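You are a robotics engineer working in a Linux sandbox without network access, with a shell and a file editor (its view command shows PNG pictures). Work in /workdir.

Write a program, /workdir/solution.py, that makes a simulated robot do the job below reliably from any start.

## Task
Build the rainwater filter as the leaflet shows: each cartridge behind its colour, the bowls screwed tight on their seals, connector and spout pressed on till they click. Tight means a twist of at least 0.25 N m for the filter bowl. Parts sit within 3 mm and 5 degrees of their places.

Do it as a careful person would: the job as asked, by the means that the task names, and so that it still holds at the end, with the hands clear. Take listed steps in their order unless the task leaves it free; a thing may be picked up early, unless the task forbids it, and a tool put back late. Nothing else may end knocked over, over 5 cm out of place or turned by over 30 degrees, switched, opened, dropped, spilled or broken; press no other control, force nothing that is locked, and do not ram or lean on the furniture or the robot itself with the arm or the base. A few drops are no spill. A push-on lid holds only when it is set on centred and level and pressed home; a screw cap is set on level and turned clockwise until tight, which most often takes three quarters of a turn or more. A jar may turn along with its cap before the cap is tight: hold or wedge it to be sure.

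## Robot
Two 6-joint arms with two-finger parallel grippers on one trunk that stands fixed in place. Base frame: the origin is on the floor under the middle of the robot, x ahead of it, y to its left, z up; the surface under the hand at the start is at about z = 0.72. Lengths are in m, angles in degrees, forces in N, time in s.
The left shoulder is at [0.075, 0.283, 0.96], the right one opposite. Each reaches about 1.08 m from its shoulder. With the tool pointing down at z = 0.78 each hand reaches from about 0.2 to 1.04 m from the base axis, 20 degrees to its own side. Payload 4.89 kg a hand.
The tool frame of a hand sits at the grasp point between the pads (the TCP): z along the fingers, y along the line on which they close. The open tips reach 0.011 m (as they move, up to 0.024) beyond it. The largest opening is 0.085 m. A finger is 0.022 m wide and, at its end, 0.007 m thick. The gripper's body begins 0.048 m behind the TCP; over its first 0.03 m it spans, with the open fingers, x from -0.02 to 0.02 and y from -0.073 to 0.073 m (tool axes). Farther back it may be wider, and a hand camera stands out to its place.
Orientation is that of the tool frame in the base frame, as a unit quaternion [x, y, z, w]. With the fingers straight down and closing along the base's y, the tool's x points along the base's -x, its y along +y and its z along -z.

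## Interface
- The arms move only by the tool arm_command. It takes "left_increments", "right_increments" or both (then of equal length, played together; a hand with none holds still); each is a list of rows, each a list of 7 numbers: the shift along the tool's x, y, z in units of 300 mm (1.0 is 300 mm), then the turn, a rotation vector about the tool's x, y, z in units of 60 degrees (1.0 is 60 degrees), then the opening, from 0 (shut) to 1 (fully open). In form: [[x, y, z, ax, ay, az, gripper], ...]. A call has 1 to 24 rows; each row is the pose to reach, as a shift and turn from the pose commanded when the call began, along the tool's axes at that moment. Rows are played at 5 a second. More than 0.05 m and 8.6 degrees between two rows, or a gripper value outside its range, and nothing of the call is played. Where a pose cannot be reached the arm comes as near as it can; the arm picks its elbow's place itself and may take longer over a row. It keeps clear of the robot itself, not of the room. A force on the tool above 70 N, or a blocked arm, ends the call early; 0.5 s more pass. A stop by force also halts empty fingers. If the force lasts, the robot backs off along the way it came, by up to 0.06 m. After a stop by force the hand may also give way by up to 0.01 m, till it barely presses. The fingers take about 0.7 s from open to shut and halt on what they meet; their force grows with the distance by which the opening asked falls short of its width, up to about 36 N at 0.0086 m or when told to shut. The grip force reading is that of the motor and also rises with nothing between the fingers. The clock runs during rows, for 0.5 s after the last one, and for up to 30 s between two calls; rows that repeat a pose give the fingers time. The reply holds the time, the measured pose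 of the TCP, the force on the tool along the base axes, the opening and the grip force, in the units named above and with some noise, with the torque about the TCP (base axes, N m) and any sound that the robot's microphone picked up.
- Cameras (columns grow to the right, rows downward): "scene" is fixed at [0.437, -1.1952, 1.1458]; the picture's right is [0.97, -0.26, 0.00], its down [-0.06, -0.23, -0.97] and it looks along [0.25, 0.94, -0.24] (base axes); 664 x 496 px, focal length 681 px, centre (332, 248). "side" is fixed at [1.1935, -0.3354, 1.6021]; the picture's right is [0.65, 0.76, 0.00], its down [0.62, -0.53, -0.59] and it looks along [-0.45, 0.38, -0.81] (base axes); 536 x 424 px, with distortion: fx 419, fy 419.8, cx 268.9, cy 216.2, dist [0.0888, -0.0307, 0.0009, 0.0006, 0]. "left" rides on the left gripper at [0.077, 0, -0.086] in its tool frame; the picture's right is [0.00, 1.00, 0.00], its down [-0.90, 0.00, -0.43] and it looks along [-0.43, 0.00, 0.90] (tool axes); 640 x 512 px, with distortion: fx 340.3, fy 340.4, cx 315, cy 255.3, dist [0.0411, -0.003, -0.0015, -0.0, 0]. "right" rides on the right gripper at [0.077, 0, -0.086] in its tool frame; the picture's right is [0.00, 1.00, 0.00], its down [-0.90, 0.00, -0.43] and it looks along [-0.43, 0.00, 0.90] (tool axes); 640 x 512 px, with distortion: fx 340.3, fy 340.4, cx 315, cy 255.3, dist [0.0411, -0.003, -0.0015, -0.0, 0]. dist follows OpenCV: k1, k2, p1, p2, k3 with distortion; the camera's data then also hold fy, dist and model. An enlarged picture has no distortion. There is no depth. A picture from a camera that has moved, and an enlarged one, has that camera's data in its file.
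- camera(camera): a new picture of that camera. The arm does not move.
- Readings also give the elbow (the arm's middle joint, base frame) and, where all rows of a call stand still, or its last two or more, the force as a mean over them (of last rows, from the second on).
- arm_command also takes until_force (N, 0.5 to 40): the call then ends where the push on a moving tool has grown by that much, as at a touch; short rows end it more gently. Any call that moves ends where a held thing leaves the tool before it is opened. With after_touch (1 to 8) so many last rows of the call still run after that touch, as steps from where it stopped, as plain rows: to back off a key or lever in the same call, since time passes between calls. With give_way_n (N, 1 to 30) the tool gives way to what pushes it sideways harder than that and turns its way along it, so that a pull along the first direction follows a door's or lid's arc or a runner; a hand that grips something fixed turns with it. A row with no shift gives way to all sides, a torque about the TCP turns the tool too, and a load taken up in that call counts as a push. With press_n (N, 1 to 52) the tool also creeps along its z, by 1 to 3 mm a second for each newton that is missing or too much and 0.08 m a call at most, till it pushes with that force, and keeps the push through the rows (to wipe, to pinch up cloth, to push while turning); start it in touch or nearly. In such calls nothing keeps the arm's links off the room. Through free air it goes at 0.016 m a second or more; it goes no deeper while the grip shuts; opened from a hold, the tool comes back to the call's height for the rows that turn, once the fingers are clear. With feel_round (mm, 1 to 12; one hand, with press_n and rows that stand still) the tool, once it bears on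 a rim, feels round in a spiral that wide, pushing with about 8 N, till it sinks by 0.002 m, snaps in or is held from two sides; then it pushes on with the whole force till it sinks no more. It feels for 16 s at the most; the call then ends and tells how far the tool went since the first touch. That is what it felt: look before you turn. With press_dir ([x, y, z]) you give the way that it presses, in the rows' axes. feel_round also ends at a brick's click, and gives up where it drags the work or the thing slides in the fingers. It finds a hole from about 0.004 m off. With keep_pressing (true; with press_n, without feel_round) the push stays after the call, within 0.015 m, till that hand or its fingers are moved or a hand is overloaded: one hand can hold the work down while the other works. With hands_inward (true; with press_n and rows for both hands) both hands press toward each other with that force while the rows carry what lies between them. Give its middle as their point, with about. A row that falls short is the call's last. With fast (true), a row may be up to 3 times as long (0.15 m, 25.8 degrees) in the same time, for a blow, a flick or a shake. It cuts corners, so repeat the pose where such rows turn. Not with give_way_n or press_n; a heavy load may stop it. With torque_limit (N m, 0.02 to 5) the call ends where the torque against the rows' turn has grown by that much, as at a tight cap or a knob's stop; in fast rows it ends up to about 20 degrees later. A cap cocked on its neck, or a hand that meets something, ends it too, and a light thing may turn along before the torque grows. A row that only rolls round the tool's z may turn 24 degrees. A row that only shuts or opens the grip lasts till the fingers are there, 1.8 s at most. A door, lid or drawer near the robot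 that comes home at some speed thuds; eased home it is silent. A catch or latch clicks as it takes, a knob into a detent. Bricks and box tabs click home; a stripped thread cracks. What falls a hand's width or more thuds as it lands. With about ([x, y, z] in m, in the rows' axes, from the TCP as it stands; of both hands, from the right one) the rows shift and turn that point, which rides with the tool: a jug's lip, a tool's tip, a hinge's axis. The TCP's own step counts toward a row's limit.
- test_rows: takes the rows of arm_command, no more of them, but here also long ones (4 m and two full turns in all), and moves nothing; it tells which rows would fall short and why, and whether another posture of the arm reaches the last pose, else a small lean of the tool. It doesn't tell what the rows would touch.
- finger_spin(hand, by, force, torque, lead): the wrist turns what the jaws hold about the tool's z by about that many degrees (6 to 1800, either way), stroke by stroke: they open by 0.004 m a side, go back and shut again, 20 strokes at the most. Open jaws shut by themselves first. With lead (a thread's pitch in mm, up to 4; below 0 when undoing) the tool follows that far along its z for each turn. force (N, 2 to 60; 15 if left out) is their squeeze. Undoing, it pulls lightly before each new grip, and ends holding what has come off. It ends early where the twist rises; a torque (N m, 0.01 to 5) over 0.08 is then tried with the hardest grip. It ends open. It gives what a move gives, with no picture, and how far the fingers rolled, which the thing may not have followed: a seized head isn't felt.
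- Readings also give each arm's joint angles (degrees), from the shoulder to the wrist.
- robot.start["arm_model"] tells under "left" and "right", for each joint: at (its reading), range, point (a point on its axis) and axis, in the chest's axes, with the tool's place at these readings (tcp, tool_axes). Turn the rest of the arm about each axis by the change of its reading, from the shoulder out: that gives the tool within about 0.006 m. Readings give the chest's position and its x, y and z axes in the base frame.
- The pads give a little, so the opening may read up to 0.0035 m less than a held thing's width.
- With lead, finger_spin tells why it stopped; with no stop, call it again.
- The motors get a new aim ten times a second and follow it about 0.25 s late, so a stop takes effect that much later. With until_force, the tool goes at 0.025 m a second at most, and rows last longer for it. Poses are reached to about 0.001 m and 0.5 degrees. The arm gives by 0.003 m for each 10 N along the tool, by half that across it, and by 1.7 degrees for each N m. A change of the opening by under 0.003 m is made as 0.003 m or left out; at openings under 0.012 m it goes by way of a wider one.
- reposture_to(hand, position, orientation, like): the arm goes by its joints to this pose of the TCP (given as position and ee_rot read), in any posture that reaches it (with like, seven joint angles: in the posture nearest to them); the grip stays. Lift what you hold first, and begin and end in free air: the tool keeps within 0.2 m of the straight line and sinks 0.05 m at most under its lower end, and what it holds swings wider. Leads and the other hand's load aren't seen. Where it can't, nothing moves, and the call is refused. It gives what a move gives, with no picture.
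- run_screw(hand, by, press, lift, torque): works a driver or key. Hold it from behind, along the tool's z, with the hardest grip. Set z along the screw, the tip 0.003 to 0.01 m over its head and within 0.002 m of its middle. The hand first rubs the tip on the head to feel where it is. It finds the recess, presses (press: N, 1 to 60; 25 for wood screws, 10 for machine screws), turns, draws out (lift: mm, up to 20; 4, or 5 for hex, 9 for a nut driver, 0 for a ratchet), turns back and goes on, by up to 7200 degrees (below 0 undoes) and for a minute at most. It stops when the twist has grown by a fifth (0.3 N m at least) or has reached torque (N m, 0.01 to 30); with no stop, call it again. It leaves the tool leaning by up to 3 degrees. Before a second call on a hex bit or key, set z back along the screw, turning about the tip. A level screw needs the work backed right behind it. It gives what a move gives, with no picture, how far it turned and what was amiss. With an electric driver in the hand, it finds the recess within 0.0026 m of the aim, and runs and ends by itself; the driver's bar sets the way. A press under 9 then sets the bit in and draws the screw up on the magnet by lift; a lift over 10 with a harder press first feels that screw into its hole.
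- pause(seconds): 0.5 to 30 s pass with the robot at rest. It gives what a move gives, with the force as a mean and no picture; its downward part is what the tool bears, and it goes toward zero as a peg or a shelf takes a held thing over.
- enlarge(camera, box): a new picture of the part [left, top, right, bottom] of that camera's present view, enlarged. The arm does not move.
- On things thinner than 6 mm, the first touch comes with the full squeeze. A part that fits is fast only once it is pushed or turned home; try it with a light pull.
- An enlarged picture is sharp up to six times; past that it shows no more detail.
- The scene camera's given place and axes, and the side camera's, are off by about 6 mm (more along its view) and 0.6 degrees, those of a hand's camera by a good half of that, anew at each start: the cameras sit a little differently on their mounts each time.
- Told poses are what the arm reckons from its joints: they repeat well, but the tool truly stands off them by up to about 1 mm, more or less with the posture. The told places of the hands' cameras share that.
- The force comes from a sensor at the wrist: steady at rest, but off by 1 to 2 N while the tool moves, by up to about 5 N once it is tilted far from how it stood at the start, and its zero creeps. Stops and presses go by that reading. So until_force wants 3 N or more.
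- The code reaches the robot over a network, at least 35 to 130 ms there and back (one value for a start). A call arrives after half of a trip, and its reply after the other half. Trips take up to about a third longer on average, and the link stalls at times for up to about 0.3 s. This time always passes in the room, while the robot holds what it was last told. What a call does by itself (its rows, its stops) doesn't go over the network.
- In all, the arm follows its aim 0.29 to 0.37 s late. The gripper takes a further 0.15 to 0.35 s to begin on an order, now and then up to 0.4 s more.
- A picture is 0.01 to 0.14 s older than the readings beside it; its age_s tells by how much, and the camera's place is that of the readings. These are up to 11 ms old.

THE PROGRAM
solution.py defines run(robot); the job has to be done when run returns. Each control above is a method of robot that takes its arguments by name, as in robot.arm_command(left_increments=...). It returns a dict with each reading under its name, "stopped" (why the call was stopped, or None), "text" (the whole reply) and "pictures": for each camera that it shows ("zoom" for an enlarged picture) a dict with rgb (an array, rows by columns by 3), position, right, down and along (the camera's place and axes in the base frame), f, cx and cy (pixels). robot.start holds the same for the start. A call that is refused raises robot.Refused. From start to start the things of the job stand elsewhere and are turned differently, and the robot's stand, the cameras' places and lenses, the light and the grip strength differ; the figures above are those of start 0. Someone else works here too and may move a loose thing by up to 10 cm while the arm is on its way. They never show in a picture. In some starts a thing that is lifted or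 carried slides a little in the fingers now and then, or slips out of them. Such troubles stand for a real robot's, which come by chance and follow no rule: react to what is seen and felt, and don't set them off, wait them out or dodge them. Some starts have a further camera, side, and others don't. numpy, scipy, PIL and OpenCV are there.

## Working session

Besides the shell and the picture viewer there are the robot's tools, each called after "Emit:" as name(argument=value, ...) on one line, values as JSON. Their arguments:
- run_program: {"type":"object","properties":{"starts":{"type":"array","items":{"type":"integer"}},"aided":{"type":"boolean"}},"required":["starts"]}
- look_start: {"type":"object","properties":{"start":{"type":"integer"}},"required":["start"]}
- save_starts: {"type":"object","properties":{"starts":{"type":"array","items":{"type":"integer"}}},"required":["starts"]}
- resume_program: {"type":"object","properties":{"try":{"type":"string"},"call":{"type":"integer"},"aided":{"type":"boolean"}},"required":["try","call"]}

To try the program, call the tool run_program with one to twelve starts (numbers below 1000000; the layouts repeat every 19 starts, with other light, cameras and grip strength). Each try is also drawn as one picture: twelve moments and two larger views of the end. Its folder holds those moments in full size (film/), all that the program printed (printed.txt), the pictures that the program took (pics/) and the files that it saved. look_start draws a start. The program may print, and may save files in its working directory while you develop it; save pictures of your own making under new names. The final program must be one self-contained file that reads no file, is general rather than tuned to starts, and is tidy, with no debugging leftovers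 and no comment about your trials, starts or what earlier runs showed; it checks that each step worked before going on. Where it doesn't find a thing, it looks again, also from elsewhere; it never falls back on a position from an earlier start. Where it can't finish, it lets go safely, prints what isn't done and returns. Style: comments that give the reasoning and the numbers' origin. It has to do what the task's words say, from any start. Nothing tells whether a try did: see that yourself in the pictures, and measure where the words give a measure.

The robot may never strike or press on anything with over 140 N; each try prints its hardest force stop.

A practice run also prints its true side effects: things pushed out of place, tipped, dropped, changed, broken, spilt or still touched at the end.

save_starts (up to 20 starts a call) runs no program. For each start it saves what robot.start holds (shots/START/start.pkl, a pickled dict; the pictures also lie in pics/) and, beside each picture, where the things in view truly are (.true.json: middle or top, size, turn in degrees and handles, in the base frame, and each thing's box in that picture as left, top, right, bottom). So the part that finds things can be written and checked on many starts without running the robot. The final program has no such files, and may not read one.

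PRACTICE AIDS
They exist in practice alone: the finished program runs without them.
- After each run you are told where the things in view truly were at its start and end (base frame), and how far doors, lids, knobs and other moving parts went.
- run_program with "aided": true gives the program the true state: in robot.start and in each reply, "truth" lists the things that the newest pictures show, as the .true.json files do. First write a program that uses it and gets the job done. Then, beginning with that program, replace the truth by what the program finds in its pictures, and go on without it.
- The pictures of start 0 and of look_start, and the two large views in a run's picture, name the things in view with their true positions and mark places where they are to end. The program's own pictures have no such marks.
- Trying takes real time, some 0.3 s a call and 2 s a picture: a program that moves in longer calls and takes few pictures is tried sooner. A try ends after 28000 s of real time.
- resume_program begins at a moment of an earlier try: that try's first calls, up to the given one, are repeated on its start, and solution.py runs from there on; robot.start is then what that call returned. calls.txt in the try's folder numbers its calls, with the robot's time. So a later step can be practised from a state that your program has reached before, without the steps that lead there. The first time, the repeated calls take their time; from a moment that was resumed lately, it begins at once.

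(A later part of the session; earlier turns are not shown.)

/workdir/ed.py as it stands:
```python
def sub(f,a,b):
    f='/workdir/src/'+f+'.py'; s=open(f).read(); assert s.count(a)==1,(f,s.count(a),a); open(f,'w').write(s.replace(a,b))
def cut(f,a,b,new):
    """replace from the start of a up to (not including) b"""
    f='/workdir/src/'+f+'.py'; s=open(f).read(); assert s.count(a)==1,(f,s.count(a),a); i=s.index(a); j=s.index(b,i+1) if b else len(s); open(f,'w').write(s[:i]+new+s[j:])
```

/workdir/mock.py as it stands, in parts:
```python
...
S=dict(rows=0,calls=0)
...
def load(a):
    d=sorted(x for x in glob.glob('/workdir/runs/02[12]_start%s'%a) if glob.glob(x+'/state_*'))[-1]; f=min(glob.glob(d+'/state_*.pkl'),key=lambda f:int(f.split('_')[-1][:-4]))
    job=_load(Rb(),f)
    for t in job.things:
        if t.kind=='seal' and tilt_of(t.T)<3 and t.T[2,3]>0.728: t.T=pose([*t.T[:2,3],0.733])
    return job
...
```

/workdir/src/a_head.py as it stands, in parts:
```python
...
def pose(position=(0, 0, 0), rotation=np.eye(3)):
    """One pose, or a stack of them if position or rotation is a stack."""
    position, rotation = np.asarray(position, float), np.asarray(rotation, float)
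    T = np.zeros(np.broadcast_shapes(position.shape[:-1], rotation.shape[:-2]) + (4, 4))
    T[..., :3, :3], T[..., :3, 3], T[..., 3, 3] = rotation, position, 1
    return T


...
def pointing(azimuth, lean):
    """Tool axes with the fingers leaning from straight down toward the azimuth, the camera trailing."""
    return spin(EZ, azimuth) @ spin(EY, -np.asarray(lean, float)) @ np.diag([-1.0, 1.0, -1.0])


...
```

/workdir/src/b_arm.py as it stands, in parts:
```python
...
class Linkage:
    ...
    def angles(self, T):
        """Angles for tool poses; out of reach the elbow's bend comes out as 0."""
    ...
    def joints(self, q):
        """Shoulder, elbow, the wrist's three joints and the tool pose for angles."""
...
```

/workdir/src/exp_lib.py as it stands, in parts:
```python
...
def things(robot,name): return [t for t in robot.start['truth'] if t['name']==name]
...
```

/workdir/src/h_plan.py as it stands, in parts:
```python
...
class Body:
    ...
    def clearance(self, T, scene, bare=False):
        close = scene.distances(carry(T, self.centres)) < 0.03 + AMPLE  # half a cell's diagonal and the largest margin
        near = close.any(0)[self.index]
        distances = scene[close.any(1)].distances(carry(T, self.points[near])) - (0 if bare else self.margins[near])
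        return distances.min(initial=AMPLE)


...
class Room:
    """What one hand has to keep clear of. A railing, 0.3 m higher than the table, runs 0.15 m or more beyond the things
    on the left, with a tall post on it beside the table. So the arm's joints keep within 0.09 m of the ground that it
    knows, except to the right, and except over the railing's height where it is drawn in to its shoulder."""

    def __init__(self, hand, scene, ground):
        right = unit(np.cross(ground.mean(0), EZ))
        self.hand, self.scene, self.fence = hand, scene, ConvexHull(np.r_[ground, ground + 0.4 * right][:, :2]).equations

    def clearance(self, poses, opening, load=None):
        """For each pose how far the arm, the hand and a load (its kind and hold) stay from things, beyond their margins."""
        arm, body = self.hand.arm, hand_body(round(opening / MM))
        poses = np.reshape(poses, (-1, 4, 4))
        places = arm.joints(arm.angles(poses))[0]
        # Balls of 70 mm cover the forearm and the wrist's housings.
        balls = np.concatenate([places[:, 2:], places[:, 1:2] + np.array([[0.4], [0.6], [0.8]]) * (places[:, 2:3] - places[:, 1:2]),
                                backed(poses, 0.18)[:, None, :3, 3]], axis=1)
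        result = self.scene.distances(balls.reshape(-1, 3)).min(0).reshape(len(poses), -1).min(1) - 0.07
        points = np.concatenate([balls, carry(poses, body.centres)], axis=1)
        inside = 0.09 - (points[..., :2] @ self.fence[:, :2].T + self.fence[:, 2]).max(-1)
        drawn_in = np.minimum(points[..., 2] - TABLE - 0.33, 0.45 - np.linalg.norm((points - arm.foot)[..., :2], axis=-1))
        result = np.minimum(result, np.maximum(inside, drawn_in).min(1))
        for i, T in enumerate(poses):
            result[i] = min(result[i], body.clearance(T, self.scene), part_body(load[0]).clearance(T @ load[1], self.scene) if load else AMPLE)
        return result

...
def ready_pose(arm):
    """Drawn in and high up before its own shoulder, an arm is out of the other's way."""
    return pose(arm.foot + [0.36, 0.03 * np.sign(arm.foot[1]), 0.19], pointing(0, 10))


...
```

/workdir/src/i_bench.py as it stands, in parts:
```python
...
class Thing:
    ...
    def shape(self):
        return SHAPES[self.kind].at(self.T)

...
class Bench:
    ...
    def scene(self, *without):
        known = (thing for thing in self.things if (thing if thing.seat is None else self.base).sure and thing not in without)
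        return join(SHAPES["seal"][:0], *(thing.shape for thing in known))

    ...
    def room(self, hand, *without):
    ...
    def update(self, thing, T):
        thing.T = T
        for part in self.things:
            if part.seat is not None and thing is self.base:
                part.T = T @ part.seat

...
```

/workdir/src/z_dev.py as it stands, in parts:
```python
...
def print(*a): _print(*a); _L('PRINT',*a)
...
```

```bash
cd /workdir; sed -n 300,580p src/j_job.py; cat src/z_dev.py
```

```text
            if hand.feel(shifted(target(goal.entry - 6 * MM), shift), step=2.5 * MM):
                hand.press(7, 6)
            if left() < goal.entry - 4 * MM:
                return True
            hand.line(shifted(hand.aim, (goal.entry + 3 * MM - left()) * EZ), step=5 * MM)
        return False

    @staticmethod
    def press_home(hand):
        """Push fits take up to 24 N. The click tells that one is home; if none is heard, it must stand a pull
        that is harder than the stub's friction."""
        for force in (28, 34, 40):
            hand.press(force, 14)
            if "snap" in hand.sounds or "click" in hand.sounds:
                return True
        return hand.feel(shifted(hand.aim, 8 * MM * EZ), 12, MM)

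    # Seeing that a part sits in its place

    def occupant(self, kind, goal):
        """The part that has reached a goal, if any: a seal counts once it is round its peg, a push fit once it has clicked."""
        for part in self.things:
            if part.kind == kind and part.sure and (part.clicked or goal.way not in PUSHED):
                off = (inverse(self.where(goal)) @ part.T)[:3, 3]
                if np.hypot(*off[:2]) < 0.022 and off[2] < 0.02 if kind == "seal" else (
                        np.hypot(*off[:2]) < 5 * MM and off[2] < goal.release + 4 * MM and tilt_of(part.T) < 6):
                    return part

    def finish(self, part, goal):
        if goal.way == "drop":
            self.settle_seal(part, goal)
        elif part.seat is None and goal.way not in PUSHED:
            self.measure(part, self.look(part.middle, 0.2))
            if self.occupant(part.kind, goal) is not part:
                raise Trouble("it does not sit in its place")
        if part.seat is None:
            part.seat = shifted(goal.T, goal.release * (goal.way == "screw") * EZ)
            self.update(self.base, self.base.T)
        if goal.way == "screw":
            self.screw(part)

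    def seal_pose(self, seal, home, view):
        """Seated, or leaning on the neck in any direction? The pose that explains the most red pixels wins."""
        shape, others, red = SHAPES["seal"], self.scene(seal), list(PAINTS).index("red")
        leaning = [home @ turn(EZ, angle) @ pose([off * MM, 0, high * MM]) @ turn(EY, tilt)
                   for off, high, tilt in ((2, 8, 16), (10, 11, 22)) for angle in ROUND[::3]]
        poses = [fit(shape, T, twists(T, (4, 4, 2), (5, 5, 0)), others, [view], 5 * MM)[0] for T in (home, *leaning)]
        side = np.arange(-48, 49, 1.5)
        points = carry(home, grid(side, side, [8]) * MM)
        seen = likeness(sample(view.colours, view.project(points)), [red]) > 0.4
        drawn = [render(join(shape.at(T), others, view.screen), view.eye, points)[2] == red for T in poses]
        overlaps = [(mask & seen).sum() / max((mask | seen).sum(), 1) for mask in drawn]
        if max(overlaps) < 0.35:
            seal.lose()
            raise Trouble("it is not on its neck")
        return poses[np.argmax(overlaps)]

    def settle_seal(self, seal, goal):
        """A seal has under 1 mm of play on its neck, and often stays leaning on the edge. If it is off centre
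        a fingertip pushes its low side in; if it is wedged, one presses its high side down to the neck's top."""
        pressed = False
        for _ in range(6):
            view = self.look(self.where(goal)[:3, 3], 0.2)
            self.measure(self.base, view)
            home = self.where(goal)
            seal.T = self.seal_pose(seal, home, view)
            off = seal.T[:3, 3] - home[:3, 3]
            if tilt_of(seal.T) < 5 and np.linalg.norm(off) < 3 * MM:
                return
            low = unit((off + 0.05 * seal.T[:3, 2]) * [1, 1, 0])
            pressed = off @ low < 4 * MM and not pressed
            # The shut tips are 14 mm thick, the seal's rim is 30 mm from its middle, the neck's top 16 mm over its seat.
            if pressed:
                self.poke(seal, home[:3, 3] - 0.026 * low + 0.027 * EZ, -0.016 * EZ, low, 12)
            else:
                start = 0.041 + max(off @ low, 0)
                self.poke(seal, home[:3, 3] + start * low + 1.2 * MM * EZ, (0.035 - start) * low, low, 3)
        raise Trouble("it stays leaning on its neck")

    def poke(self, part, start, stroke, facing, force):
        """The shut fingertips go down to a point, and from there along a stroke until they push with the force."""
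        options = grid(heading(facing) + np.array([90, -90, 70, -70, 110, -110]), (0, 8, -8, 16, -16))
        poses = backed(pose(start, pointing(*options.T)), tip_reach(0))
        poses = shifted(poses, 0.011 * abs(np.sin(np.radians(options[:, 1:]))) * EZ)  # leaning, a tip's corner is lower
        choices = []
        for hand in self.able():
            room = self.room(hand, part)
            costs = strain(hand.arm, np.stack([poses, backed(poses, NEAR)], 1)) + abs(abs(wrap(options[:, 0] - heading(facing))) - 90)
            choices += [(cost + 15 * (hand is not self.hand) - 5 * min(clear / MM, 0), hand, T)
                        for cost, T, clear in zip(costs, poses, room.clearance(shifted(poses, 2 * MM * EZ), 0))]
        cost, hand, T = min(choices, key=lambda choice: choice[0])
        if cost == np.inf:
            raise Trouble("no hand can reach it")
        self.travel(hand, backed(T, NEAR), 0)
        hand.feel(T)
        hand.feel(shifted(hand.aim, stroke), force, 1.5 * MM)
        hand.line(shifted(hand.aim, -2 * MM * unit(stroke)))
        hand.line(backed(hand.aim, NEAR))

    # Screwing

    def plan_strokes(self, bowl):
        """The hand and grip that can turn a bowl farthest at a time, where such a stroke begins, and its angle."""
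        angles, options = np.arange(0, -720, -6), []
        for hand, lean in itertools.product(self.able(), (0, 8, -8, 16, -16, 24, -24)):
            grip = grips_at(pose([0, 0, 0.107]), 58, 68, [0], [lean], [9])[0]
            poses = bowl.T @ turn(EZ, angles[:60]) @ grip.T
            free = np.minimum(hand.arm.slack(poses), hand.arm.slack(backed(poses, NEAR))) > 1
            lowest = shifted(poses[free], -PITCH * (THREAD - bowl.turned) / 360 * EZ)
            if free.any():
                free[free] = self.room(hand, bowl).clearance(lowest, grip.opening) > 0
            run = 0
            for i, is_free in enumerate(np.r_[free, free]):
                run = min(run + 1, 56) * is_free
                sweep = 6 * (run - 1)
                options.append((sweep / (1 + abs(lean) / 10) * (1 if hand is self.hand else 0.6), hand, grip, angles[i] + sweep, sweep))
        _, hand, grip, first, sweep = max(options, key=lambda option: option[0])
        if sweep < 30:
            raise Trouble("no hand has room to turn it")
        return hand, grip, first, sweep

    def screw(self, bowl):
        hand, grip, first, sweep = self.plan_strokes(bowl)
        start = lambda: bowl.T @ turn(EZ, first) @ grip.T
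        quick = 23 if tilt_of(grip.T) > 179 else 7.5  # only a pure roll may take 24 degrees a row

        def stroke(angle, pace, pitch=PITCH, **options):
            """Turns the hand clockwise about the bowl's axis, sinking with the thread."""
            angles = np.linspace(0, angle, int(np.ceil(abs(angle) / pace)) + 1)[1:]
            before = hand.aim @ inverse(grip.T)
            poses = before @ pose(-pitch / 360 * angles[:, None] * EZ, spin(EZ, -angles)) @ grip.T
            stopped = hand.play(np.r_[poses, poses[[-1]]], **options)
            done = angle + wrap(-heading((inverse(before) @ hand.measured @ inverse(grip.T))[:3, 0]) - angle)
            done -= 360 * (done > angle + 10)
            if pitch:
                bowl.turned += done
                bowl.seat = shifted(bowl.seat, -pitch * done / 360 * EZ)
                self.update(self.base, self.base.T)
            return stopped, done

        def regrip(back):
            """Gives the torque's reading with the fingers open."""
            hand.grip(grip.opening)
            if back:
                stroke(-back, quick, 0)
            hand.line(start())
            zero = hand.reading("torque")[2]
            hand.grip(0)
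            if abs(hand.width - grip.width) > 4 * MM:
                raise Trouble("the fingers did not close on it")
            return zero

        self.travel(hand, backed(start(), NEAR), grip.opening)
        self.measure(self.base, hand.snap())
        if hand.feel(start()):
            raise Trouble("the fingers touched something on the way in")
        used, snug = 0, False
        regrip(0)
        while not snug:
            if bowl.turned > THREAD + 540:
                raise Trouble("its thread does not bite")
            if used > sweep - 15:
                regrip(used)
                used = 0
            # A stop takes 0.3 s and the twist rises by 0.07 N m a degree, so the last quarter turn is made slowly.
            free = THREAD - 90 - bowl.turned
            angle, pace = (min(sweep - used, free), quick) if free > 10 else (min(sweep - used, 66), 3)
            snug, done = stroke(angle, pace, torque_limit=0.15 if pace == 3 else 0.25)
            used += done
        zero = regrip(used)
        for _ in range(min(20, sweep // 2)):
            stroke(1.5, 1)
            if hand.reading("torque")[2] - zero > TIGHT:
                break
        else:
            raise Trouble("the twist does not rise")
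        hand.grip(grip.opening)
        hand.line(backed(hand.aim, NEAR))
        if bowl.turned < THREAD - 180:
            raise Trouble("it jammed before it reached its seal")

    # The steps

    def put_down(self, plan):
        """A part that is still held goes back to where it came from, or else to any free place."""
        hand, part = plan.hand, plan.part
        for goal in itertools.chain([on_table(plan.origin)], self.waysides(part)):
            spins = turn(EZ, [0] if part.kind == "spout" or goal.T is plan.origin else ROUND)
            tools = self.where(goal) @ spins @ inverse(hand.hold)
            costs = strain(hand.arm, np.stack([tools, shifted(tools, 0.04 * EZ), backed(tools, RETREAT)], 1))
            best = np.argmin(costs)
            if costs[best] < np.inf and self.room(hand).clearance(tools[best], hand.width)[0] > -3 * MM:
                try:
                    return self.bring(plan._replace(goal=goal, spin=spins[best]))
                except Trouble:
                    if not hand.load:
                        raise
        raise Trouble("there is no place to put it down")

    def recover(self, plan):
        """Leaves the hand empty and clear of things."""
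        hand = self.hand
        if hand.load:
            self.shunned.append(plan.origin @ plan.grip.T)
            self.put_down(plan)
        if hand.aim[2, 3] < TABLE + 0.25:
            if hand.opening < hand.width + 3 * MM and hand.width > 3 * MM:
                hand.grip(hand.width + 0.01)
            back = backed(hand.aim, 0.04)
            hand.line(back if hand.arm.slack(back) > 0 else self.room(hand).raised(hand.aim, hand.aim[2, 3] + 0.04), step=0.015)

    def withdraw(self):
        """Whatever is still held is let down until it rests on something; then the hand goes clear."""
        hand = self.hand
        if hand.load:
            hand.feel(shifted(hand.aim, (TABLE - hand.aim[2, 3]) * EZ))
            hand.load = None
            hand.grip(hand.width + 0.01)
            hand.line(backed(hand.aim, NEAR))
        self.park()

    def mount(self, kind, goal):
        plan = None
        for _ in range(ATTEMPTS):
            try:
                if not self.hand.load:
                    self.catch_up()
                    if not self.occupant(kind, goal):
                        plan = self.choose(kind, goal)
                        self.take(plan)
                if self.hand.load:
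                    (self.twist_home if plan.goal.way == "twist" else self.bring)(plan)
                    if plan.goal is not goal:
                        self.measure(plan.part, self.look(plan.part.middle, 0.2))
                if part := self.occupant(kind, goal):
                    return self.finish(part, goal)
            except Trouble as trouble:
                print(f"{kind}: {trouble}")
                try:
                    self.recover(plan)
                except Trouble as second:
                    print(f"{kind}: {second}")
        raise Trouble(f"the {kind} could not be fitted")

    def steps(self, colours):
        """The leaflet's steps. Within each the far necks come first, so that no hand leans over what it has just built."""
        def on_base(x, z, way, release, entry):
            return Goal(pose([x * MM, 0, z * MM]), self.base, way, release * MM, entry * MM)

        necks = sorted(zip(NECKS, colours), key=lambda neck: -np.linalg.norm(carry(self.base.T, neck[0] * MM * EX[None])))
        return ([(f"the seal at the {colour} label", "seal", on_base(x, 29.5, "drop", 21, 40)) for x, colour in necks]
                + [(f"the {colour} cartridge", f"{colour} cartridge", on_base(x, 48, "set", 0, 20)) for x, colour in necks]
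                + [(f"the bowl at the {colour} label", "bowl", on_base(x, 35, "screw", 9, 113)) for x, colour in necks]
                + [("the hose connector", "connector", on_base(-PORT, 35, "press", 4, 18)),
                   ("the spout", "spout", on_base(PORT, 35, "twist", 1.5, 18))])


def run(robot):
    job = Job(robot)
    undone = ["the whole filter"]
    try:
        job.survey()
        if not job.base.sure:
            job.seek(job.base)
        steps = job.steps(job.read_labels())
        undone = [name for name, _, _ in steps]
        for name, kind, goal in steps:
            job.mount(kind, goal)
            undone.remove(name)
    except Trouble as trouble:
        print(f"giving up: {trouble}")
    try:
        job.withdraw()
    except Trouble as trouble:
        print(f"the hand stays where it is: {trouble}")
    print("not done: " + ", ".join(undone) if undone else "the filter is built")
import time,pickle,traceback,json,os,copy,resource
np.set_printoptions(suppress=True,linewidth=170,precision=1)
class _D: n=0; clock=0; log=None; truth=None; cpu=0; job=None; depth=0; rec=[]
def _L(*a):
    _D.log.write('%4d %5.0f '%(_D.n,_D.clock)+' '.join(str(x) for x in a)+'\n'); _D.log.flush()
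def _P(T): return 'None' if T is None else '(%.1f %.1f %.1f|h%.1f t%.1f)'%(*(T[:3,3]*1e3),heading(T[:3,0]),tilt_of(T))
_print=print
def print(*a): _print(*a); _L('PRINT',*a)
class _Robot:
    def __init__(s,r): s.r=r; s.start=r.start; s.Refused=r.Refused
    def __getattr__(s,name):
        f=getattr(s.r,name)
        def g(**kw):
            cpu=time.process_time()-_D.cpu
            try: rep=f(**kw)
            except s.Refused as e: _D.n+=1; _L('REFUSED',e); raise
            _D.cpu=time.process_time(); _D.n+=1; _D.clock=rep.get('clock',_D.clock)
            pickle.dump((_D.n,name,kw,{k:({c:{a:b for a,b in p.items() if a!='rgb'} for c,p in v.items()} if k=='pictures' else v) for k,v in rep.items()}),_D.calls); _D.calls.flush()
            if rep.get('truth') is not None: _D.truth=rep['truth']
            if name=='arm_command':
                side=[k for k in kw if 'increments' in k][0].split('_')[0]; rows=kw[side+'_increments']
                extra=[l for l in rep['text'].split('\n') if not l.startswith(('left','right','chest','clock')) and l.strip()]
                T=pose(rep[side+'_position'],Rotation.from_quat(rep[side+'_ee_rot']).as_matrix())
                _L('   .',side[0],len(rows),{k:v for k,v in kw.items() if 'incr' not in k and k!='press_dir'} or '',_P(T),'w%.1f'%(rep[side+'_width']*1e3),'F',np.array(rep[side+'_ft_force']),'Tz%.2f'%rep[side+'_torque'][2],'cpu%.1f'%cpu if cpu>0.5 else '',' | '.join(extra)[:260].replace('the force on the tool changed by as much as was asked','TOUCH').replace('; the commanded pose is now the measured one',''))
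            else: _L('   .',name,kw.get('camera'),'cpu%.1f'%cpu if cpu>0.5 else '')
            return rep
        return g
_NAMES={'filter base':'base','bowl seal':'seal','filter bowl':'bowl','hose connector':'connector','swivel spout':'spout','seal rest':'rest','spout stand':'stand','filter leaflet':'leaflet'}
def _err(kind,T,truth=None):
    truth=truth or _D.truth
    if not truth or T is None: return ''
    P=carry(T,SHAPES[kind].skin(0.004)) if kind not in _err.c else carry(T,_err.c[kind])
    if kind not in _err.c: _err.c[kind]=SHAPES[kind].skin(0.004)
    Q=_err.c[kind]; c=carry(T,((Q.min(0)+Q.max(0))/2)[None])[0]
    if kind=='connector': c=carry(T,np.array([[0,0,0.0285]]))[0]
    ts=[t for t in truth if _NAMES.get(t['name'],t['name'])==kind]
    if not ts: return 'err ?'
    t=min(ts,key=lambda t:np.linalg.norm(c-t['centre']))
    return 'err %s yaw %.1f tilt %.1f'%((c-t['centre'])*1e3,wrap(heading(T[:3,0])-t['yaw']) if kind in('base','spout','rest') else 0,t['tilt'])
_err.c={}
def _wrap(cls,name,before=None,after=None):
    f=getattr(cls,name)
    def g(self,*a,**k):
        if before: before(self,*a,**k)
        r=f(self,*a,**k)
        if after: after(self,r,*a,**k)
        return r
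    setattr(cls,name,g)
def _snapped(h,v,*a): v.n=_D.n; v.truth=_D.truth
_wrap(Hand,'snap',after=_snapped)
def _sh(s): return (s.frames,s.halves,s.forms,s.paints)
_fit=fit
def fit(shape,T,freedom,others,views,tolerance):
    if len(freedom)==6 and abs(np.linalg.norm(freedom[0,:3])-0.004)<1e-6 and tilt_of(T)>1: return _fit(shape,T,freedom,others,views,tolerance)
    r=_fit(shape,T,freedom,others,views,tolerance); kind=([k for k in SHAPES if SHAPES[k] is shape]+['spout' if len(shape)==STEM else 'base'])[0]
    pickle.dump(dict(n=_D.n,kind=kind,T0=T,freedom=freedom,others=_sh(others),tol=tolerance,r=r,truth=getattr(views[0],'truth',None),
        views=[(v.n,v.side,v.T,v.focal,v.centre,v.dist,_sh(v.screen),_D.job.hands[HANDS.index(v.side)].tint) for v in views]),_D.fits); _D.fits.flush()
    _D.lastfit=r
    return r
_refine=refine
def refine(kind,T,others,views,tol,*a):
    r=_refine(kind,T,others,views,tol,*a); _L('      refine',kind,[v.n for v in views],'rating %.2f'%r[1],'moved',(r[0][:3,3]-T[:3,3])*1e3,_P(r[0]),_err(kind,r[0],views[0].truth)); return r
_wrap(Bench,'find',after=lambda s,r,t,*a,**k:_L('  find',t.kind,r,_P(t.T),_err(t.kind,t.T) if r else ''))
_wrap(Bench,'seek',before=lambda s,t:_L('  seek',t.kind))
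_wrap(Bench,'read_labels',after=lambda s,r:_L('labels',r,_P(s.base.T),_err('base',s.base.T)))
_wrap(Job,'measure_hold',before=lambda s,h,v:setattr(_D,'h',h.load.T),after=lambda s,r,h,v:_L('  hold',h.load.kind,'q%.2f w%.0f'%_D.lastfit[1:],'moved',(h.load.T[:3,3]-_D.h[:3,3])*1e3,_P(h.load.T),_err(h.load.kind,h.load.T)))
_wrap(Job,'seal_pose',after=lambda s,r,p,home,v:_L('  sealpose','off',(r[:3,3]-home[:3,3])*1e3,'tilt %.1f'%tilt_of(r),_err('seal',r)))
_wrap(Job,'finish',after=lambda s,r,p,g:_L('  DONE',p.kind,p.turned,_err(p.kind,p.T)))
_wrap(Job,'read_heading',after=lambda s,r,p,g:_L('  HEADING',_P(p.T),_err('spout',p.T)))
_wrap(Job,'poke',before=lambda s,p,a,b,c,f:_L('  POKE',f))
_wrap(Job,'choose',after=lambda s,p,k,g:_L('PLAN',p.part.kind,_P(p.part.T),p.hand.side,'cost %.0f'%p.cost,'grip',_P(p.grip.T),'way',p.goal.way,'final' if p.goal is g else _P(s.where(p.goal))))
_wrap(Job,'plan_strokes',after=lambda s,r,b:_L('STROKES',r[0].side,'lean %.0f'%(180-tilt_of(r[1].T)),r[2:]))
def _save(job,name):
    j=copy.copy(job); j.hands=[copy.copy(h) for h in job.hands]; j.things=[copy.copy(t) for t in job.things]
    for h in j.hands: h.robot=None; h.reply={k:v for k,v in h.reply.items() if k!='pictures'}; h.load=None
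    for t in j.things: t.views=[]
    d=dict(job.__dict__); d.update(hands=[h.__dict__|{'arm':None} for h in j.hands],things=[t.__dict__ for t in j.things],base=None,hand=job.hands.index(job.hand),n=_D.n)
    pickle.dump({k:v for k,v in d.items() if k not in('crowded','robot','stand')},open(name,'wb'))
def _load(robot,name):
    d=pickle.load(open(name,'rb')); now=robot.start; robot.start=pickle.load(open(os.path.dirname(name)+'/start.pkl','rb')); job=Job(robot)
    for h,x in zip(job.hands,d.pop('hands')): h.__dict__.update({k:v for k,v in x.items() if k not in('robot','arm')})
    for t,x in zip(job.things,d.pop('things')): t.__dict__.update(x)
    job.hand=job.hands[d.pop('hand')]; d.pop('base'); d.pop('stand',0); _D.n=d.pop('n'); job.__dict__.update(d)
    if not len(job.ground): job.ground=np.concatenate([carry(t.T,part_body(t.kind).centres) for t in job.things if t.sure])
    return job
def _step(job,kind,goal):
    _L('==== STEP',kind,'x',goal.T[0,3],'mem',resource.getrusage(0).ru_maxrss//1024); _save(job,'state_%d.pkl'%_D.n)
_wrap(Job,'mount',before=_step)
_wrap(Job,'__init__',after=lambda s,r,*a:setattr(_D,'job',s))
_wrap(Job,'steps',before=lambda s,c:setattr(s,'colours',c))
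_run=run
def run(robot):
    _D.log=open('log.txt','w'); _D.fits=open('fits.pkl','wb'); _D.calls=open('calls.pkl','wb'); _D.cpu=time.process_time(); robot=_Robot(robot); t=time.time()
    try:
        if DEV_MODE[0]=='exp':
            experiment(robot)
        elif DEV_MODE[0]=='resume':
            job=_load(robot,DEV_MODE[1]); pickle.dump(robot.start,open('start.pkl','wb'))
            steps=job.steps(job.colours)
            for name,kind,goal in steps[int(DEV_MODE[2]):int(DEV_MODE[3])]: job.mount(kind,goal)
            job.park()
        else:
            pickle.dump(robot.start,open('start.pkl','wb'))
            if DEV_MODE[0]=='survey':
                job=Job(robot); job.survey(); job.steps(job.read_labels()); job.catch_up(); _save(job,'state_%d.pkl'%_D.n)
                for x in job.things: _L('THING',x.kind,x.sure,_P(x.T),_err(x.kind,x.T,robot.start.get('truth')))
            else: _run(robot)
    except Exception: _L(traceback.format_exc()); _print(traceback.format_exc()[-600:])
    _L('END real %.0f cpu %.0f'%(time.time()-t,time.process_time()))
```

```bash
cd /workdir; ls runs | tail -12; ls runs/025_start197 | head -30; ls runs/025_start197/film; grep -n "leant" -r runs/*/log.txt | cut -c1-330 | head
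```

```text
024_start190
024_start191
024_start194
024_start195
024_start200
024_start202
025_start192
025_start193
025_start196
025_start197
025_start203
025_start206
calls.pkl
calls.txt
film
film.png
fits.pkl
log.txt
pics
printed.txt
solution.py
start.pkl
state_113.pkl
state_134.pkl
state_156.pkl
state_221.pkl
state_294.pkl
state_31.pkl
state_377.pkl
state_400.pkl
state_54.pkl
state_73.pkl
state_92.pkl
00_0s.png
01_43s.png
02_88s.png
03_138s.png
04_176s.png
05_246s.png
06_312s.png
07_435s.png
08_541s.png
09_744s.png
10_879s.png
11_992s.png
runs/025_start197/log.txt:418: 224   429    . l 21  (790.6 397.3 1092.1|h-179.7 t165.7) w71.9 F [ 0.9 -0.2 -0.7] Tz0.02  the left forearm leant on something, up to 53 N | stops so far: 1 | stopped in row 13 (left hand): the arm was blocked
runs/025_start197/log.txt:421: 225   430    . l 8  (806.0 387.8 1071.9|h-179.7 t165.5) w71.9 F [ 1.   0.6 -0.3] Tz-0.01  the left forearm leant on something, up to 28 N | stops so far: 2 | stopped in row 3 (left hand): the arm was blocked
runs/025_start197/log.txt:424: 226   433    . l 8  (876.1 337.6 932.6|h-179.9 t164.1) w71.9 F [1.1 0.2 0.2] Tz0.02  the left forearm leant on something, up to 13 N | stops so far: 2
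```

View /workdir/start0/pics/000_scene.png

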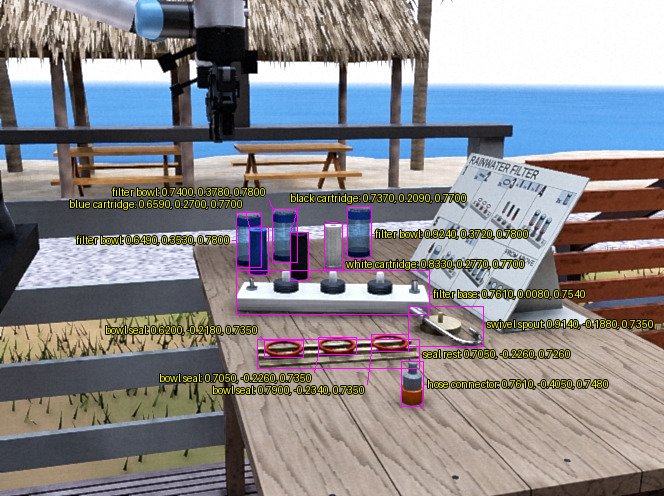

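```bash
cd /workdir; python3 - <<'E'
from PIL import Image
import glob
ims=[]
for s in (7,9,13,1,3,5):
    f=glob.glob(f'shots/{s}/pics/*scene.png') or glob.glob(f'shots/{s}/*scene.png')
    ims.append(Image.open(f[0]).convert('RGB').resize((498,372)))
M=Image.new('RGB',(498*3,372*2))
for i,m in enumerate(ims): M.paste(m,((i%3)*498,(i//3)*372))
M.save('v/a.png')
E
```

```text
(no output)
```

View /workdir/v/a.png

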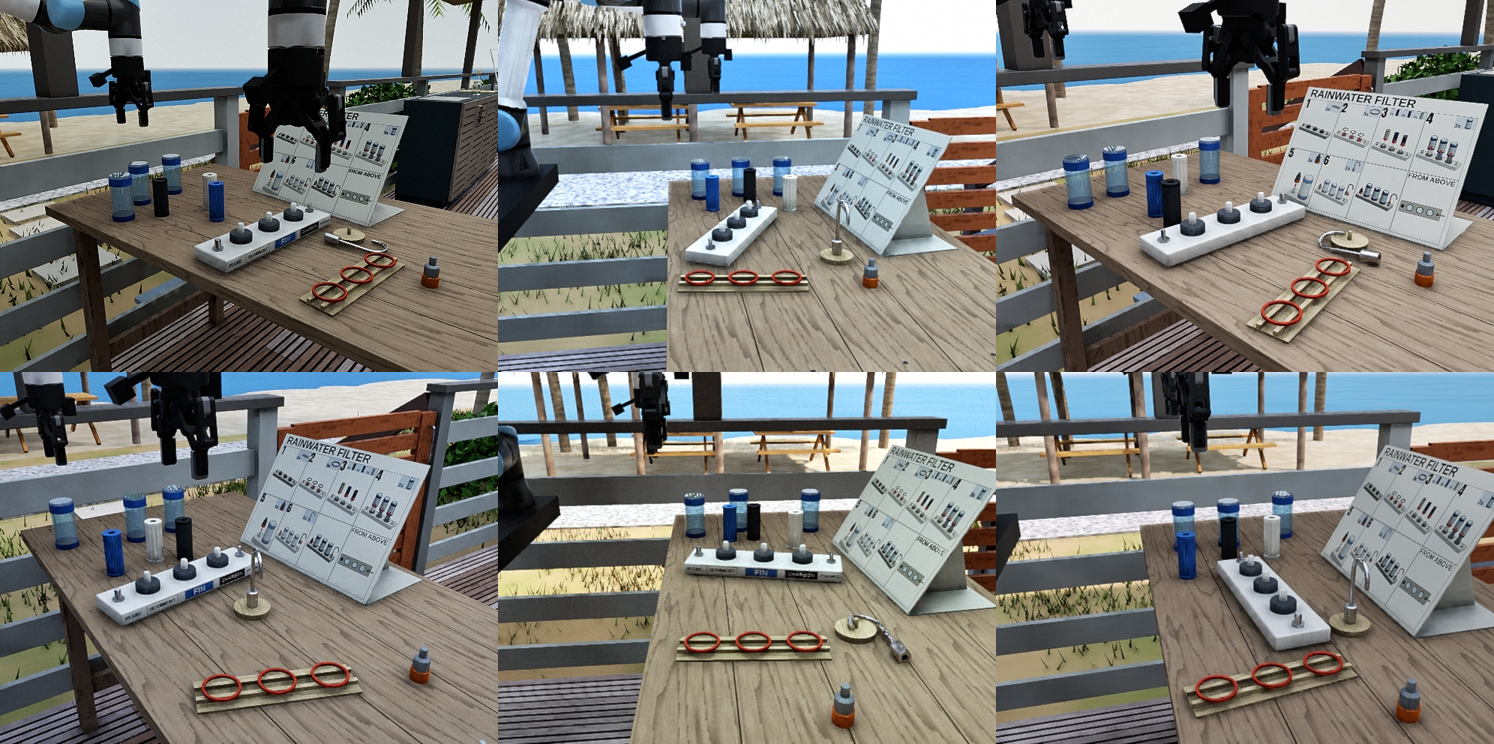

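```bash
cd /workdir; cat > /tmp/r2.py <<'E'
import sys; A_=sys.argv[1:]; sys.argv=sys.argv[:1]; __name__='x'
exec(open('/workdir/mock.py').read())
np.set_printoptions(suppress=True,linewidth=190,precision=3)
for a in A_:
    job=load(a); S.update(line='',rows=0,calls=0)
    h=job.hands[0]; job.hand=h; room=job.room(h); arm=h.arm
    print(a,'foot',arm.foot,job.hands[1].arm.foot,'off',arm.offset,job.hands[1].arm.offset,'starts',job.starts[0],'ground ymax',job.ground[:,1].max())
    R=ready_pose(arm); print(' ready',arm.angles(R),arm.joints(arm.angles(R))[0].round(3).tolist(), room.clearance(R,0.085))
    P=arm.joints(arm.angles(pose(job.starts[0],pointing(0,0))))[0]; print(' start',P.round(3).tolist())
    for b in job.things[6:9]:
        G=pose(b.T[:3,3]+[0,0,0.2],pointing(0,0)); qa,qb=arm.angles(R),arm.angles(G)
        J,path=arm.joints(qa+np.linspace(0,1,12)[:,None]*(qb-qa))
        print('  ',b.T[:2,3],(room.clearance(path,0.072)*1e3).round().astype(int),'fore',J[::2,2,:2].round(2).tolist())
E
python3 /tmp/r2.py 190 197 199
```

```text
190 foot [0.06 0.42 0.96] [ 0.06 -0.42  0.96] off -0.13402111999999997 0.13401105 starts [0.656 0.283 1.078] ground ymax 0.4070769556855442
 ready [ 30.201 -27.956 112.402   8.665  -5.011  29.821] [[0.06, 0.42, 0.96], [-0.112, 0.32, 1.335], [0.225, 0.516, 1.373], [0.292, 0.4, 1.373], [0.378, 0.45, 1.388]] [0.02]
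 start [[0.06, 0.42, 0.96], [0.168, 0.419, 1.371], [0.556, 0.418, 1.32], [0.556, 0.284, 1.32], [0.656, 0.283, 1.32]]
   [0.74  0.378] [ 20  20  -6 -33 -33 -29 -24 -15 -30 -25 -13   2] fore [[0.22, 0.52], [0.3, 0.54], [0.37, 0.55], [0.45, 0.55], [0.53, 0.54], [0.59, 0.51]]
   [0.926 0.372] [ 20   8 -42 -53 -57 -56 -75 -69 -59 -44 -24  -1] fore [[0.22, 0.52], [0.33, 0.55], [0.45, 0.57], [0.57, 0.57], [0.68, 0.56], [0.78, 0.52]]
   [0.649 0.353] [ 20  20   8 -15 -17 -11  -2   9  20  13  12  20] fore [[0.22, 0.52], [0.29, 0.53], [0.35, 0.53], [0.41, 0.53], [0.46, 0.51], [0.51, 0.49]]
197 foot [0.06 0.42 0.96] [ 0.06 -0.42  0.96] off -0.13402787000000002 0.13396840000000002 starts [0.544 0.242 1.022] ground ymax 0.365579838538614
 ready [ 30.201 -27.944 112.419   8.665  -5.011  29.821] [[0.06, 0.42, 0.96], [-0.112, 0.32, 1.335], [0.225, 0.516, 1.373], [0.293, 0.4, 1.373], [0.378, 0.45, 1.388]] [0.02]
 start [[0.06, 0.42, 0.96], [0.085, 0.418, 1.384], [0.456, 0.384, 1.264], [0.444, 0.251, 1.264], [0.544, 0.242, 1.264]]
   [0.669 0.255] [ 20  20   4 -21 -16  -3  14  20  15  20  20  20] fore [[0.23, 0.52], [0.29, 0.53], [0.37, 0.52], [0.44, 0.5], [0.5, 0.47], [0.55, 0.42]]
   [0.777 0.328] [ 20  16 -12 -46 -48 -43 -34 -25 -37 -23  -6  15] fore [[0.23, 0.52], [0.31, 0.54], [0.39, 0.54], [0.48, 0.54], [0.56, 0.52], [0.64, 0.48]]
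   [0.906 0.336] [ 20   5 -36 -68 -70 -69 -70 -76 -64 -48 -27  -1] fore [[0.23, 0.52], [0.33, 0.55], [0.44, 0.56], [0.56, 0.56], [0.67, 0.54], [0.76, 0.49]]
199 foot [0.06 0.42 0.96] [ 0.06 -0.42  0.96] off -0.13396445999999998 0.13402515999999998 starts [0.6   0.293 1.072] ground ymax 0.3745379633254016
 ready [ 30.19  -27.943 112.408   8.666  -5.01   29.81 ] [[0.06, 0.42, 0.96], [-0.112, 0.32, 1.335], [0.225, 0.516, 1.373], [0.292, 0.4, 1.373], [0.378, 0.45, 1.388]] [0.02]
 start [[0.06, 0.42, 0.96], [0.112, 0.421, 1.382], [0.498, 0.425, 1.314], [0.5, 0.291, 1.314], [0.6, 0.293, 1.314]]
   [0.633 0.331] [ 20  20   9 -11 -30 -23 -13  -1  13  20   9  20] fore [[0.22, 0.52], [0.28, 0.53], [0.34, 0.53], [0.4, 0.52], [0.46, 0.5], [0.5, 0.47]]
   [0.761 0.345] [ 20  17  -9 -42 -50 -46 -39 -28 -43 -31 -16   2] fore [[0.22, 0.52], [0.3, 0.54], [0.38, 0.54], [0.47, 0.54], [0.55, 0.52], [0.62, 0.49]]
   [0.891 0.334] [ 20   6 -33 -65 -67 -65 -59 -72 -60 -44 -24   1] fore [[0.22, 0.52], [0.33, 0.55], [0.44, 0.56], [0.55, 0.56], [0.66, 0.53], [0.75, 0.49]]
```

```bash
cd /workdir; cat > /tmp/e.py <<'E'
from ed import *
sub('h_plan','''    """Drawn in and high up before its own shoulder, an arm is out of the other's way."""
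    return pose(arm.foot + [0.36, 0.03 * np.sign(arm.foot[1]), 0.19], pointing(0, 10))''','''    """Drawn in and high up, an arm is out of the other's way. Its plane points about straight ahead, so that
    it does not swing out to the side as it reaches forward."""
    return pose(arm.foot + [0.31, 0.85 * arm.offset, 0.19], pointing(0, 10))''')
sub('h_plan','''        inside = 0.09 - (points[..., :2] @ self.fence[:, :2].T + self.fence[:, 2]).max(-1)
''','''        allowed = np.repeat([0.095, 0.13], [balls.shape[1], len(body.centres)])  # less the forearm's radius, or a cell's
        inside = allowed - (points[..., :2] @ self.fence[:, :2].T + self.fence[:, 2]).max(-1)
''')
sub('h_plan','''So the arm's joints keep within 0.09 m of the ground that it
    knows, except''','''So the arm keeps within that distance of the ground that it
    knows, except''')
E
PYTHONPATH=. python3 /tmp/e.py; python3 /tmp/r2.py 190 197 199
(timeout 560 python3 mock.py 190 191 192 193 194 195 196 197 198 > o1.txt 2>&1 &) ; timeout 560 python3 mock.py 199 201 202 203 204 205 206 207 208 > o2.txt 2>&1; sleep 5; cat o1.txt o2.txt
```

```text
190 foot [0.06 0.42 0.96] [ 0.06 -0.42  0.96] off -0.13402111999999997 0.13401105 starts [0.656 0.283 1.078] ground ymax 0.4070769556855442
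 ready [  4.374 -32.53  114.794   9.971  -0.759   4.307] [[0.06, 0.42, 0.96], [-0.168, 0.403, 1.318], [0.219, 0.432, 1.371], [0.229, 0.299, 1.371], [0.328, 0.306, 1.388]] [0.02]
 start [[0.06, 0.42, 0.96], [0.168, 0.419, 1.371], [0.556, 0.418, 1.32], [0.556, 0.284, 1.32], [0.656, 0.283, 1.32]]
   [0.74  0.378] [20 20 20 20 20 20 20 20 20 20 15  7] fore [[0.22, 0.43], [0.3, 0.44], [0.38, 0.45], [0.46, 0.46], [0.53, 0.48], [0.59, 0.49]]
   [0.926 0.372] [20 20 20 20 20 20 20 20 20 17 10  4] fore [[0.22, 0.43], [0.33, 0.44], [0.46, 0.45], [0.58, 0.47], [0.69, 0.48], [0.78, 0.49]]
   [0.649 0.353] [20 20 20 20 20 20 20 20 20 20 20 20] fore [[0.22, 0.43], [0.28, 0.44], [0.35, 0.45], [0.41, 0.45], [0.46, 0.46], [0.51, 0.47]]
197 foot [0.06 0.42 0.96] [ 0.06 -0.42  0.96] off -0.13402787000000002 0.13396840000000002 starts [0.544 0.242 1.022] ground ymax 0.365579838538614
 ready [  4.373 -32.518 114.811   9.971  -0.759   4.307] [[0.06, 0.42, 0.96], [-0.168, 0.403, 1.318], [0.22, 0.432, 1.371], [0.23, 0.299, 1.371], [0.328, 0.306, 1.388]] [0.02]
 start [[0.06, 0.42, 0.96], [0.085, 0.418, 1.384], [0.456, 0.384, 1.264], [0.444, 0.251, 1.264], [0.544, 0.242, 1.264]]
   [0.669 0.255] [20 20 20 20 20 20 20 20 20 20 20 20] fore [[0.22, 0.43], [0.29, 0.43], [0.36, 0.43], [0.43, 0.42], [0.49, 0.41], [0.55, 0.4]]
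   [0.777 0.328] [20 20 20 20 20 20 20 20 20 20 20 20] fore [[0.22, 0.43], [0.3, 0.44], [0.39, 0.44], [0.48, 0.45], [0.56, 0.45], [0.64, 0.46]]
   [0.906 0.336] [20 20 20 20 20 20 20 20 16 11  7  4] fore [[0.22, 0.43], [0.33, 0.44], [0.45, 0.45], [0.56, 0.45], [0.67, 0.46], [0.76, 0.46]]
199 foot [0.06 0.42 0.96] [ 0.06 -0.42  0.96] off -0.13396445999999998 0.13402515999999998 starts [0.6   0.293 1.072] ground ymax 0.3745379633254016
 ready [  4.372 -32.52  114.801   9.971  -0.758   4.305] [[0.06, 0.42, 0.96], [-0.168, 0.403, 1.318], [0.219, 0.432, 1.371], [0.23, 0.299, 1.371], [0.328, 0.306, 1.388]] [0.02]
 start [[0.06, 0.42, 0.96], [0.112, 0.421, 1.382], [0.498, 0.425, 1.314], [0.5, 0.291, 1.314], [0.6, 0.293, 1.314]]
   [0.633 0.331] [20 20 20 20 20 20 20 20 20 20 20 20] fore [[0.22, 0.43], [0.28, 0.44], [0.34, 0.44], [0.4, 0.45], [0.45, 0.45], [0.5, 0.45]]
   [0.761 0.345] [20 20 20 20 20 20 20 20 20 17 12  7] fore [[0.22, 0.43], [0.3, 0.44], [0.39, 0.45], [0.47, 0.45], [0.55, 0.46], [0.62, 0.47]]
   [0.891 0.334] [20 20 20 20 20 20 20 20 19 14 10  6] fore [[0.22, 0.43], [0.33, 0.44], [0.44, 0.45], [0.55, 0.45], [0.66, 0.46], [0.75, 0.46]]
190 0  sea:r38(0,0) sea:r38(0,0) sea:r38(0,0) whi:l35(8,8) blu:l2(0,0) bla:l1(0,0) bow:l38(8,8) [r0/330] bow:l27(0,0) [l0/330] bow:l16(0,0) [l0/330] con:r72(8,8) spo:r292(47,55)>base-20 spo:r109(35,35) spo:r110(35,35) rows 1257 maxy 0.50 cpu 11
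191 1  sea:r39(0,0) sea:r37(0,0) sea:r38(0,0) bla:l16(0,0) blu:l0(0,0) whi:l1(0,0) bow:l31(8,8) [l0/330] bow:l11(0,0) [l0/330] bow:l11(0,0) [l0/330] con:r22(0,0) spo:r231(16,16)>base0 t5 spo:l134(35,35) rows 1189 maxy 0.48 cpu 11
192 2  sea:l29(0,0) sea:l37(0,0) sea:l38(0,0) whi:l1(0,0) blu:l34(8,8) bla:l0(0,0) bow:l11(0,0) [l0/330] bow:l15(0,0) [l0/330] bow:l49(8,8) [l0/330] con:l9(0,0) spo:l157(8,8)>base0 spo:l121(45,45) rows 1095 maxy 0.61 cpu 8
193 3  sea:r42(0,0) sea:r38(0,0) sea:r37(0,0) bla:l15(0,0) blu:l0(0,0) whi:l1(0,0) bow:l31(8,8) [l0/330] bow:l11(0,0) [l0/330] bow:l12(0,0) [l0/330] con:r23(0,0) spo:r385(34,55)>stand90 t50 spo:r229(24,24)>base0 t3 spo:r117(35,35) rows 1297 maxy 0.50 cpu 60
194 4  sea:l38(0,0) sea:l37(0,0) sea:l38(0,0) whi:l1(0,0) blu:l5(0,0) bla:l1(0,0) bow:l11(0,0) [l0/330] bow:l11(0,0) [l0/330] bow:l71(16,16) [l0/330] con:l10(0,0) spo:l339(5,4)>set t114 spo:l304(49,45)>base0 t4 spo:l123(45,45) rows 1212 maxy 0.63 cpu 126
195 5  sea:r38(0,0) sea:r38(0,0) sea:r38(0,0) whi:l15(0,0) bla:l1(0,0) blu:l1(0,0) bow:l11(0,0) [l0/330] bow:l12(0,0) [l0/330] bow:l15(0,0) [l0/330] con:r27(0,0) spo:r147(0,0)>base0 t5 spo:r112(35,35) rows 1171 maxy 0.53 cpu 13
bowl: there is no clear way
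bowl: there is no clear way
bowl: there is no clear way
bowl: there is no clear way
bowl: there is no clear way
bowl: there is no clear way
bowl: there is no clear way
196 6  sea:r37(0,0) sea:r38(0,0) sea:r37(0,0) whi:l36(8,8) blu:l1(0,0) bla:l1(0,0) bow:l11(0,0) [l0/330] bow:l11(0,0) [l0/330] bow:l16(0,0) bow:l18(0,0) bow:l18(0,0) bow:l20(0,0) bow:l20(0,0) bow:l22(0,0) bow:l22(0,0) FAIL the bowl could not be fitted rows 1327 maxy 0.45 cpu 9
197 7  sea:r32(0,0) sea:r38(0,0) sea:r38(0,0) bla:r20(8,8) blu:r19(0,0) whi:l16(0,0) bow:r46(8,8) [r0/330] bow:l66(16,16) [r0/330] bow:l26(0,0) [l0/330] con:r22(0,0) spo:r425(4,4)>set t96 spo:r384(49,45)>stand90 t40 spo:r239(8,8)>base0 spo:r157(45,45) rows 1456 maxy 0.46 cpu 144
198 8  sea:r45(0,0) sea:r38(0,0) sea:r38(0,0) bla:l16(0,0) blu:l1(0,0) whi:l1(0,0) bow:l11(0,0) [l0/330] bow:l12(0,0) [l0/330] bow:l15(0,0) [l0/330] con:r22(0,0) spo:r326(5,4)>set t64 spo:l299(39,55)>base0 spo:l115(35,35) rows 1324 maxy 0.50 cpu 71
199 9  sea:r38(0,0) sea:r38(0,0) sea:r37(0,0) whi:l16(0,0) blu:l1(0,0) bla:l3(0,0) bow:l11(0,0) [l0/330] bow:l11(0,0) [l0/330] bow:l11(0,0) [l0/330] con:r22(0,0) spo:r138(0,0)>base0 spo:r110(35,35) rows 1162 maxy 0.47 cpu 10
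bowl: there is no clear way
bowl: there is no clear way
bowl: there is no clear way
bowl: there is no clear way
bowl: there is no clear way
bowl: there is no clear way
bowl: there is no clear way
201 11  sea:r43(0,0) sea:r38(0,0) sea:r38(0,0) whi:l16(0,0) blu:l3(0,0) bla:l2(0,0) bow:l11(0,0) [l0/330] bow:l11(0,0) [l0/330] bow:l18(0,0) bow:l19(0,0) bow:l20(0,0) bow:l21(0,0) bow:l22(0,0) bow:l23(0,0) bow:l24(0,0) FAIL the bowl could not be fitted rows 1313 maxy 0.47 cpu 8
202 12  sea:l38(0,0) sea:l38(0,0) spo:l67(8,13)>set sea:l69(26,0) whi:l0(0,0) blu:l19(0,0) bla:l1(0,0) bow:l11(0,0) [l0/330] bow:l14(0,0) [l0/330] bow:l84(24,24) [l0/330] con:l24(0,0) spo:l289(4,4)>set t109 spo:l263(39,55)>base0 t3 spo:l112(35,35) rows 1362 maxy 0.72 cpu 118
203 13  sea:r38(0,0) sea:r38(0,0) sea:r38(0,0) whi:l35(8,8) blu:l1(0,0) bla:l0(0,0) bow:l31(8,8) [l8/168] bow:l11(0,0) [l0/330] bow:l11(0,0) [l0/330] con:r183(45,45) spo:r350(20,75)>base20 t4 spo:r124(35,35) spo:r113(35,35) rows 1218 maxy 0.50 cpu 11
204 14  sea:r38(0,0) sea:r38(0,0) sea:r37(0,0) whi:l16(0,0) blu:l1(0,0) bla:l1(0,0) bow:l11(0,0) [l0/330] bow:l11(0,0) [l0/330] bow:l12(0,0) [l0/330] con:r23(0,0) spo:r326(36,60)>base-60 spo:r127(35,35) spo:r107(35,35) rows 1293 maxy 0.52 cpu 11
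205 15  sea:l53(0,0) sea:r52(0,0) sea:r37(0,0) bla:l15(0,0) blu:l2(0,0) whi:l0(0,0) bow:l11(0,0) [l0/330] bow:l11(0,0) [l0/330] bow:l11(0,0) [l0/330] con:r41(8,8) spo:r361(10,4)>set t45 spo:l310(39,55)>base0 t4 spo:l122(35,35) rows 1370 maxy 0.55 cpu 56
```

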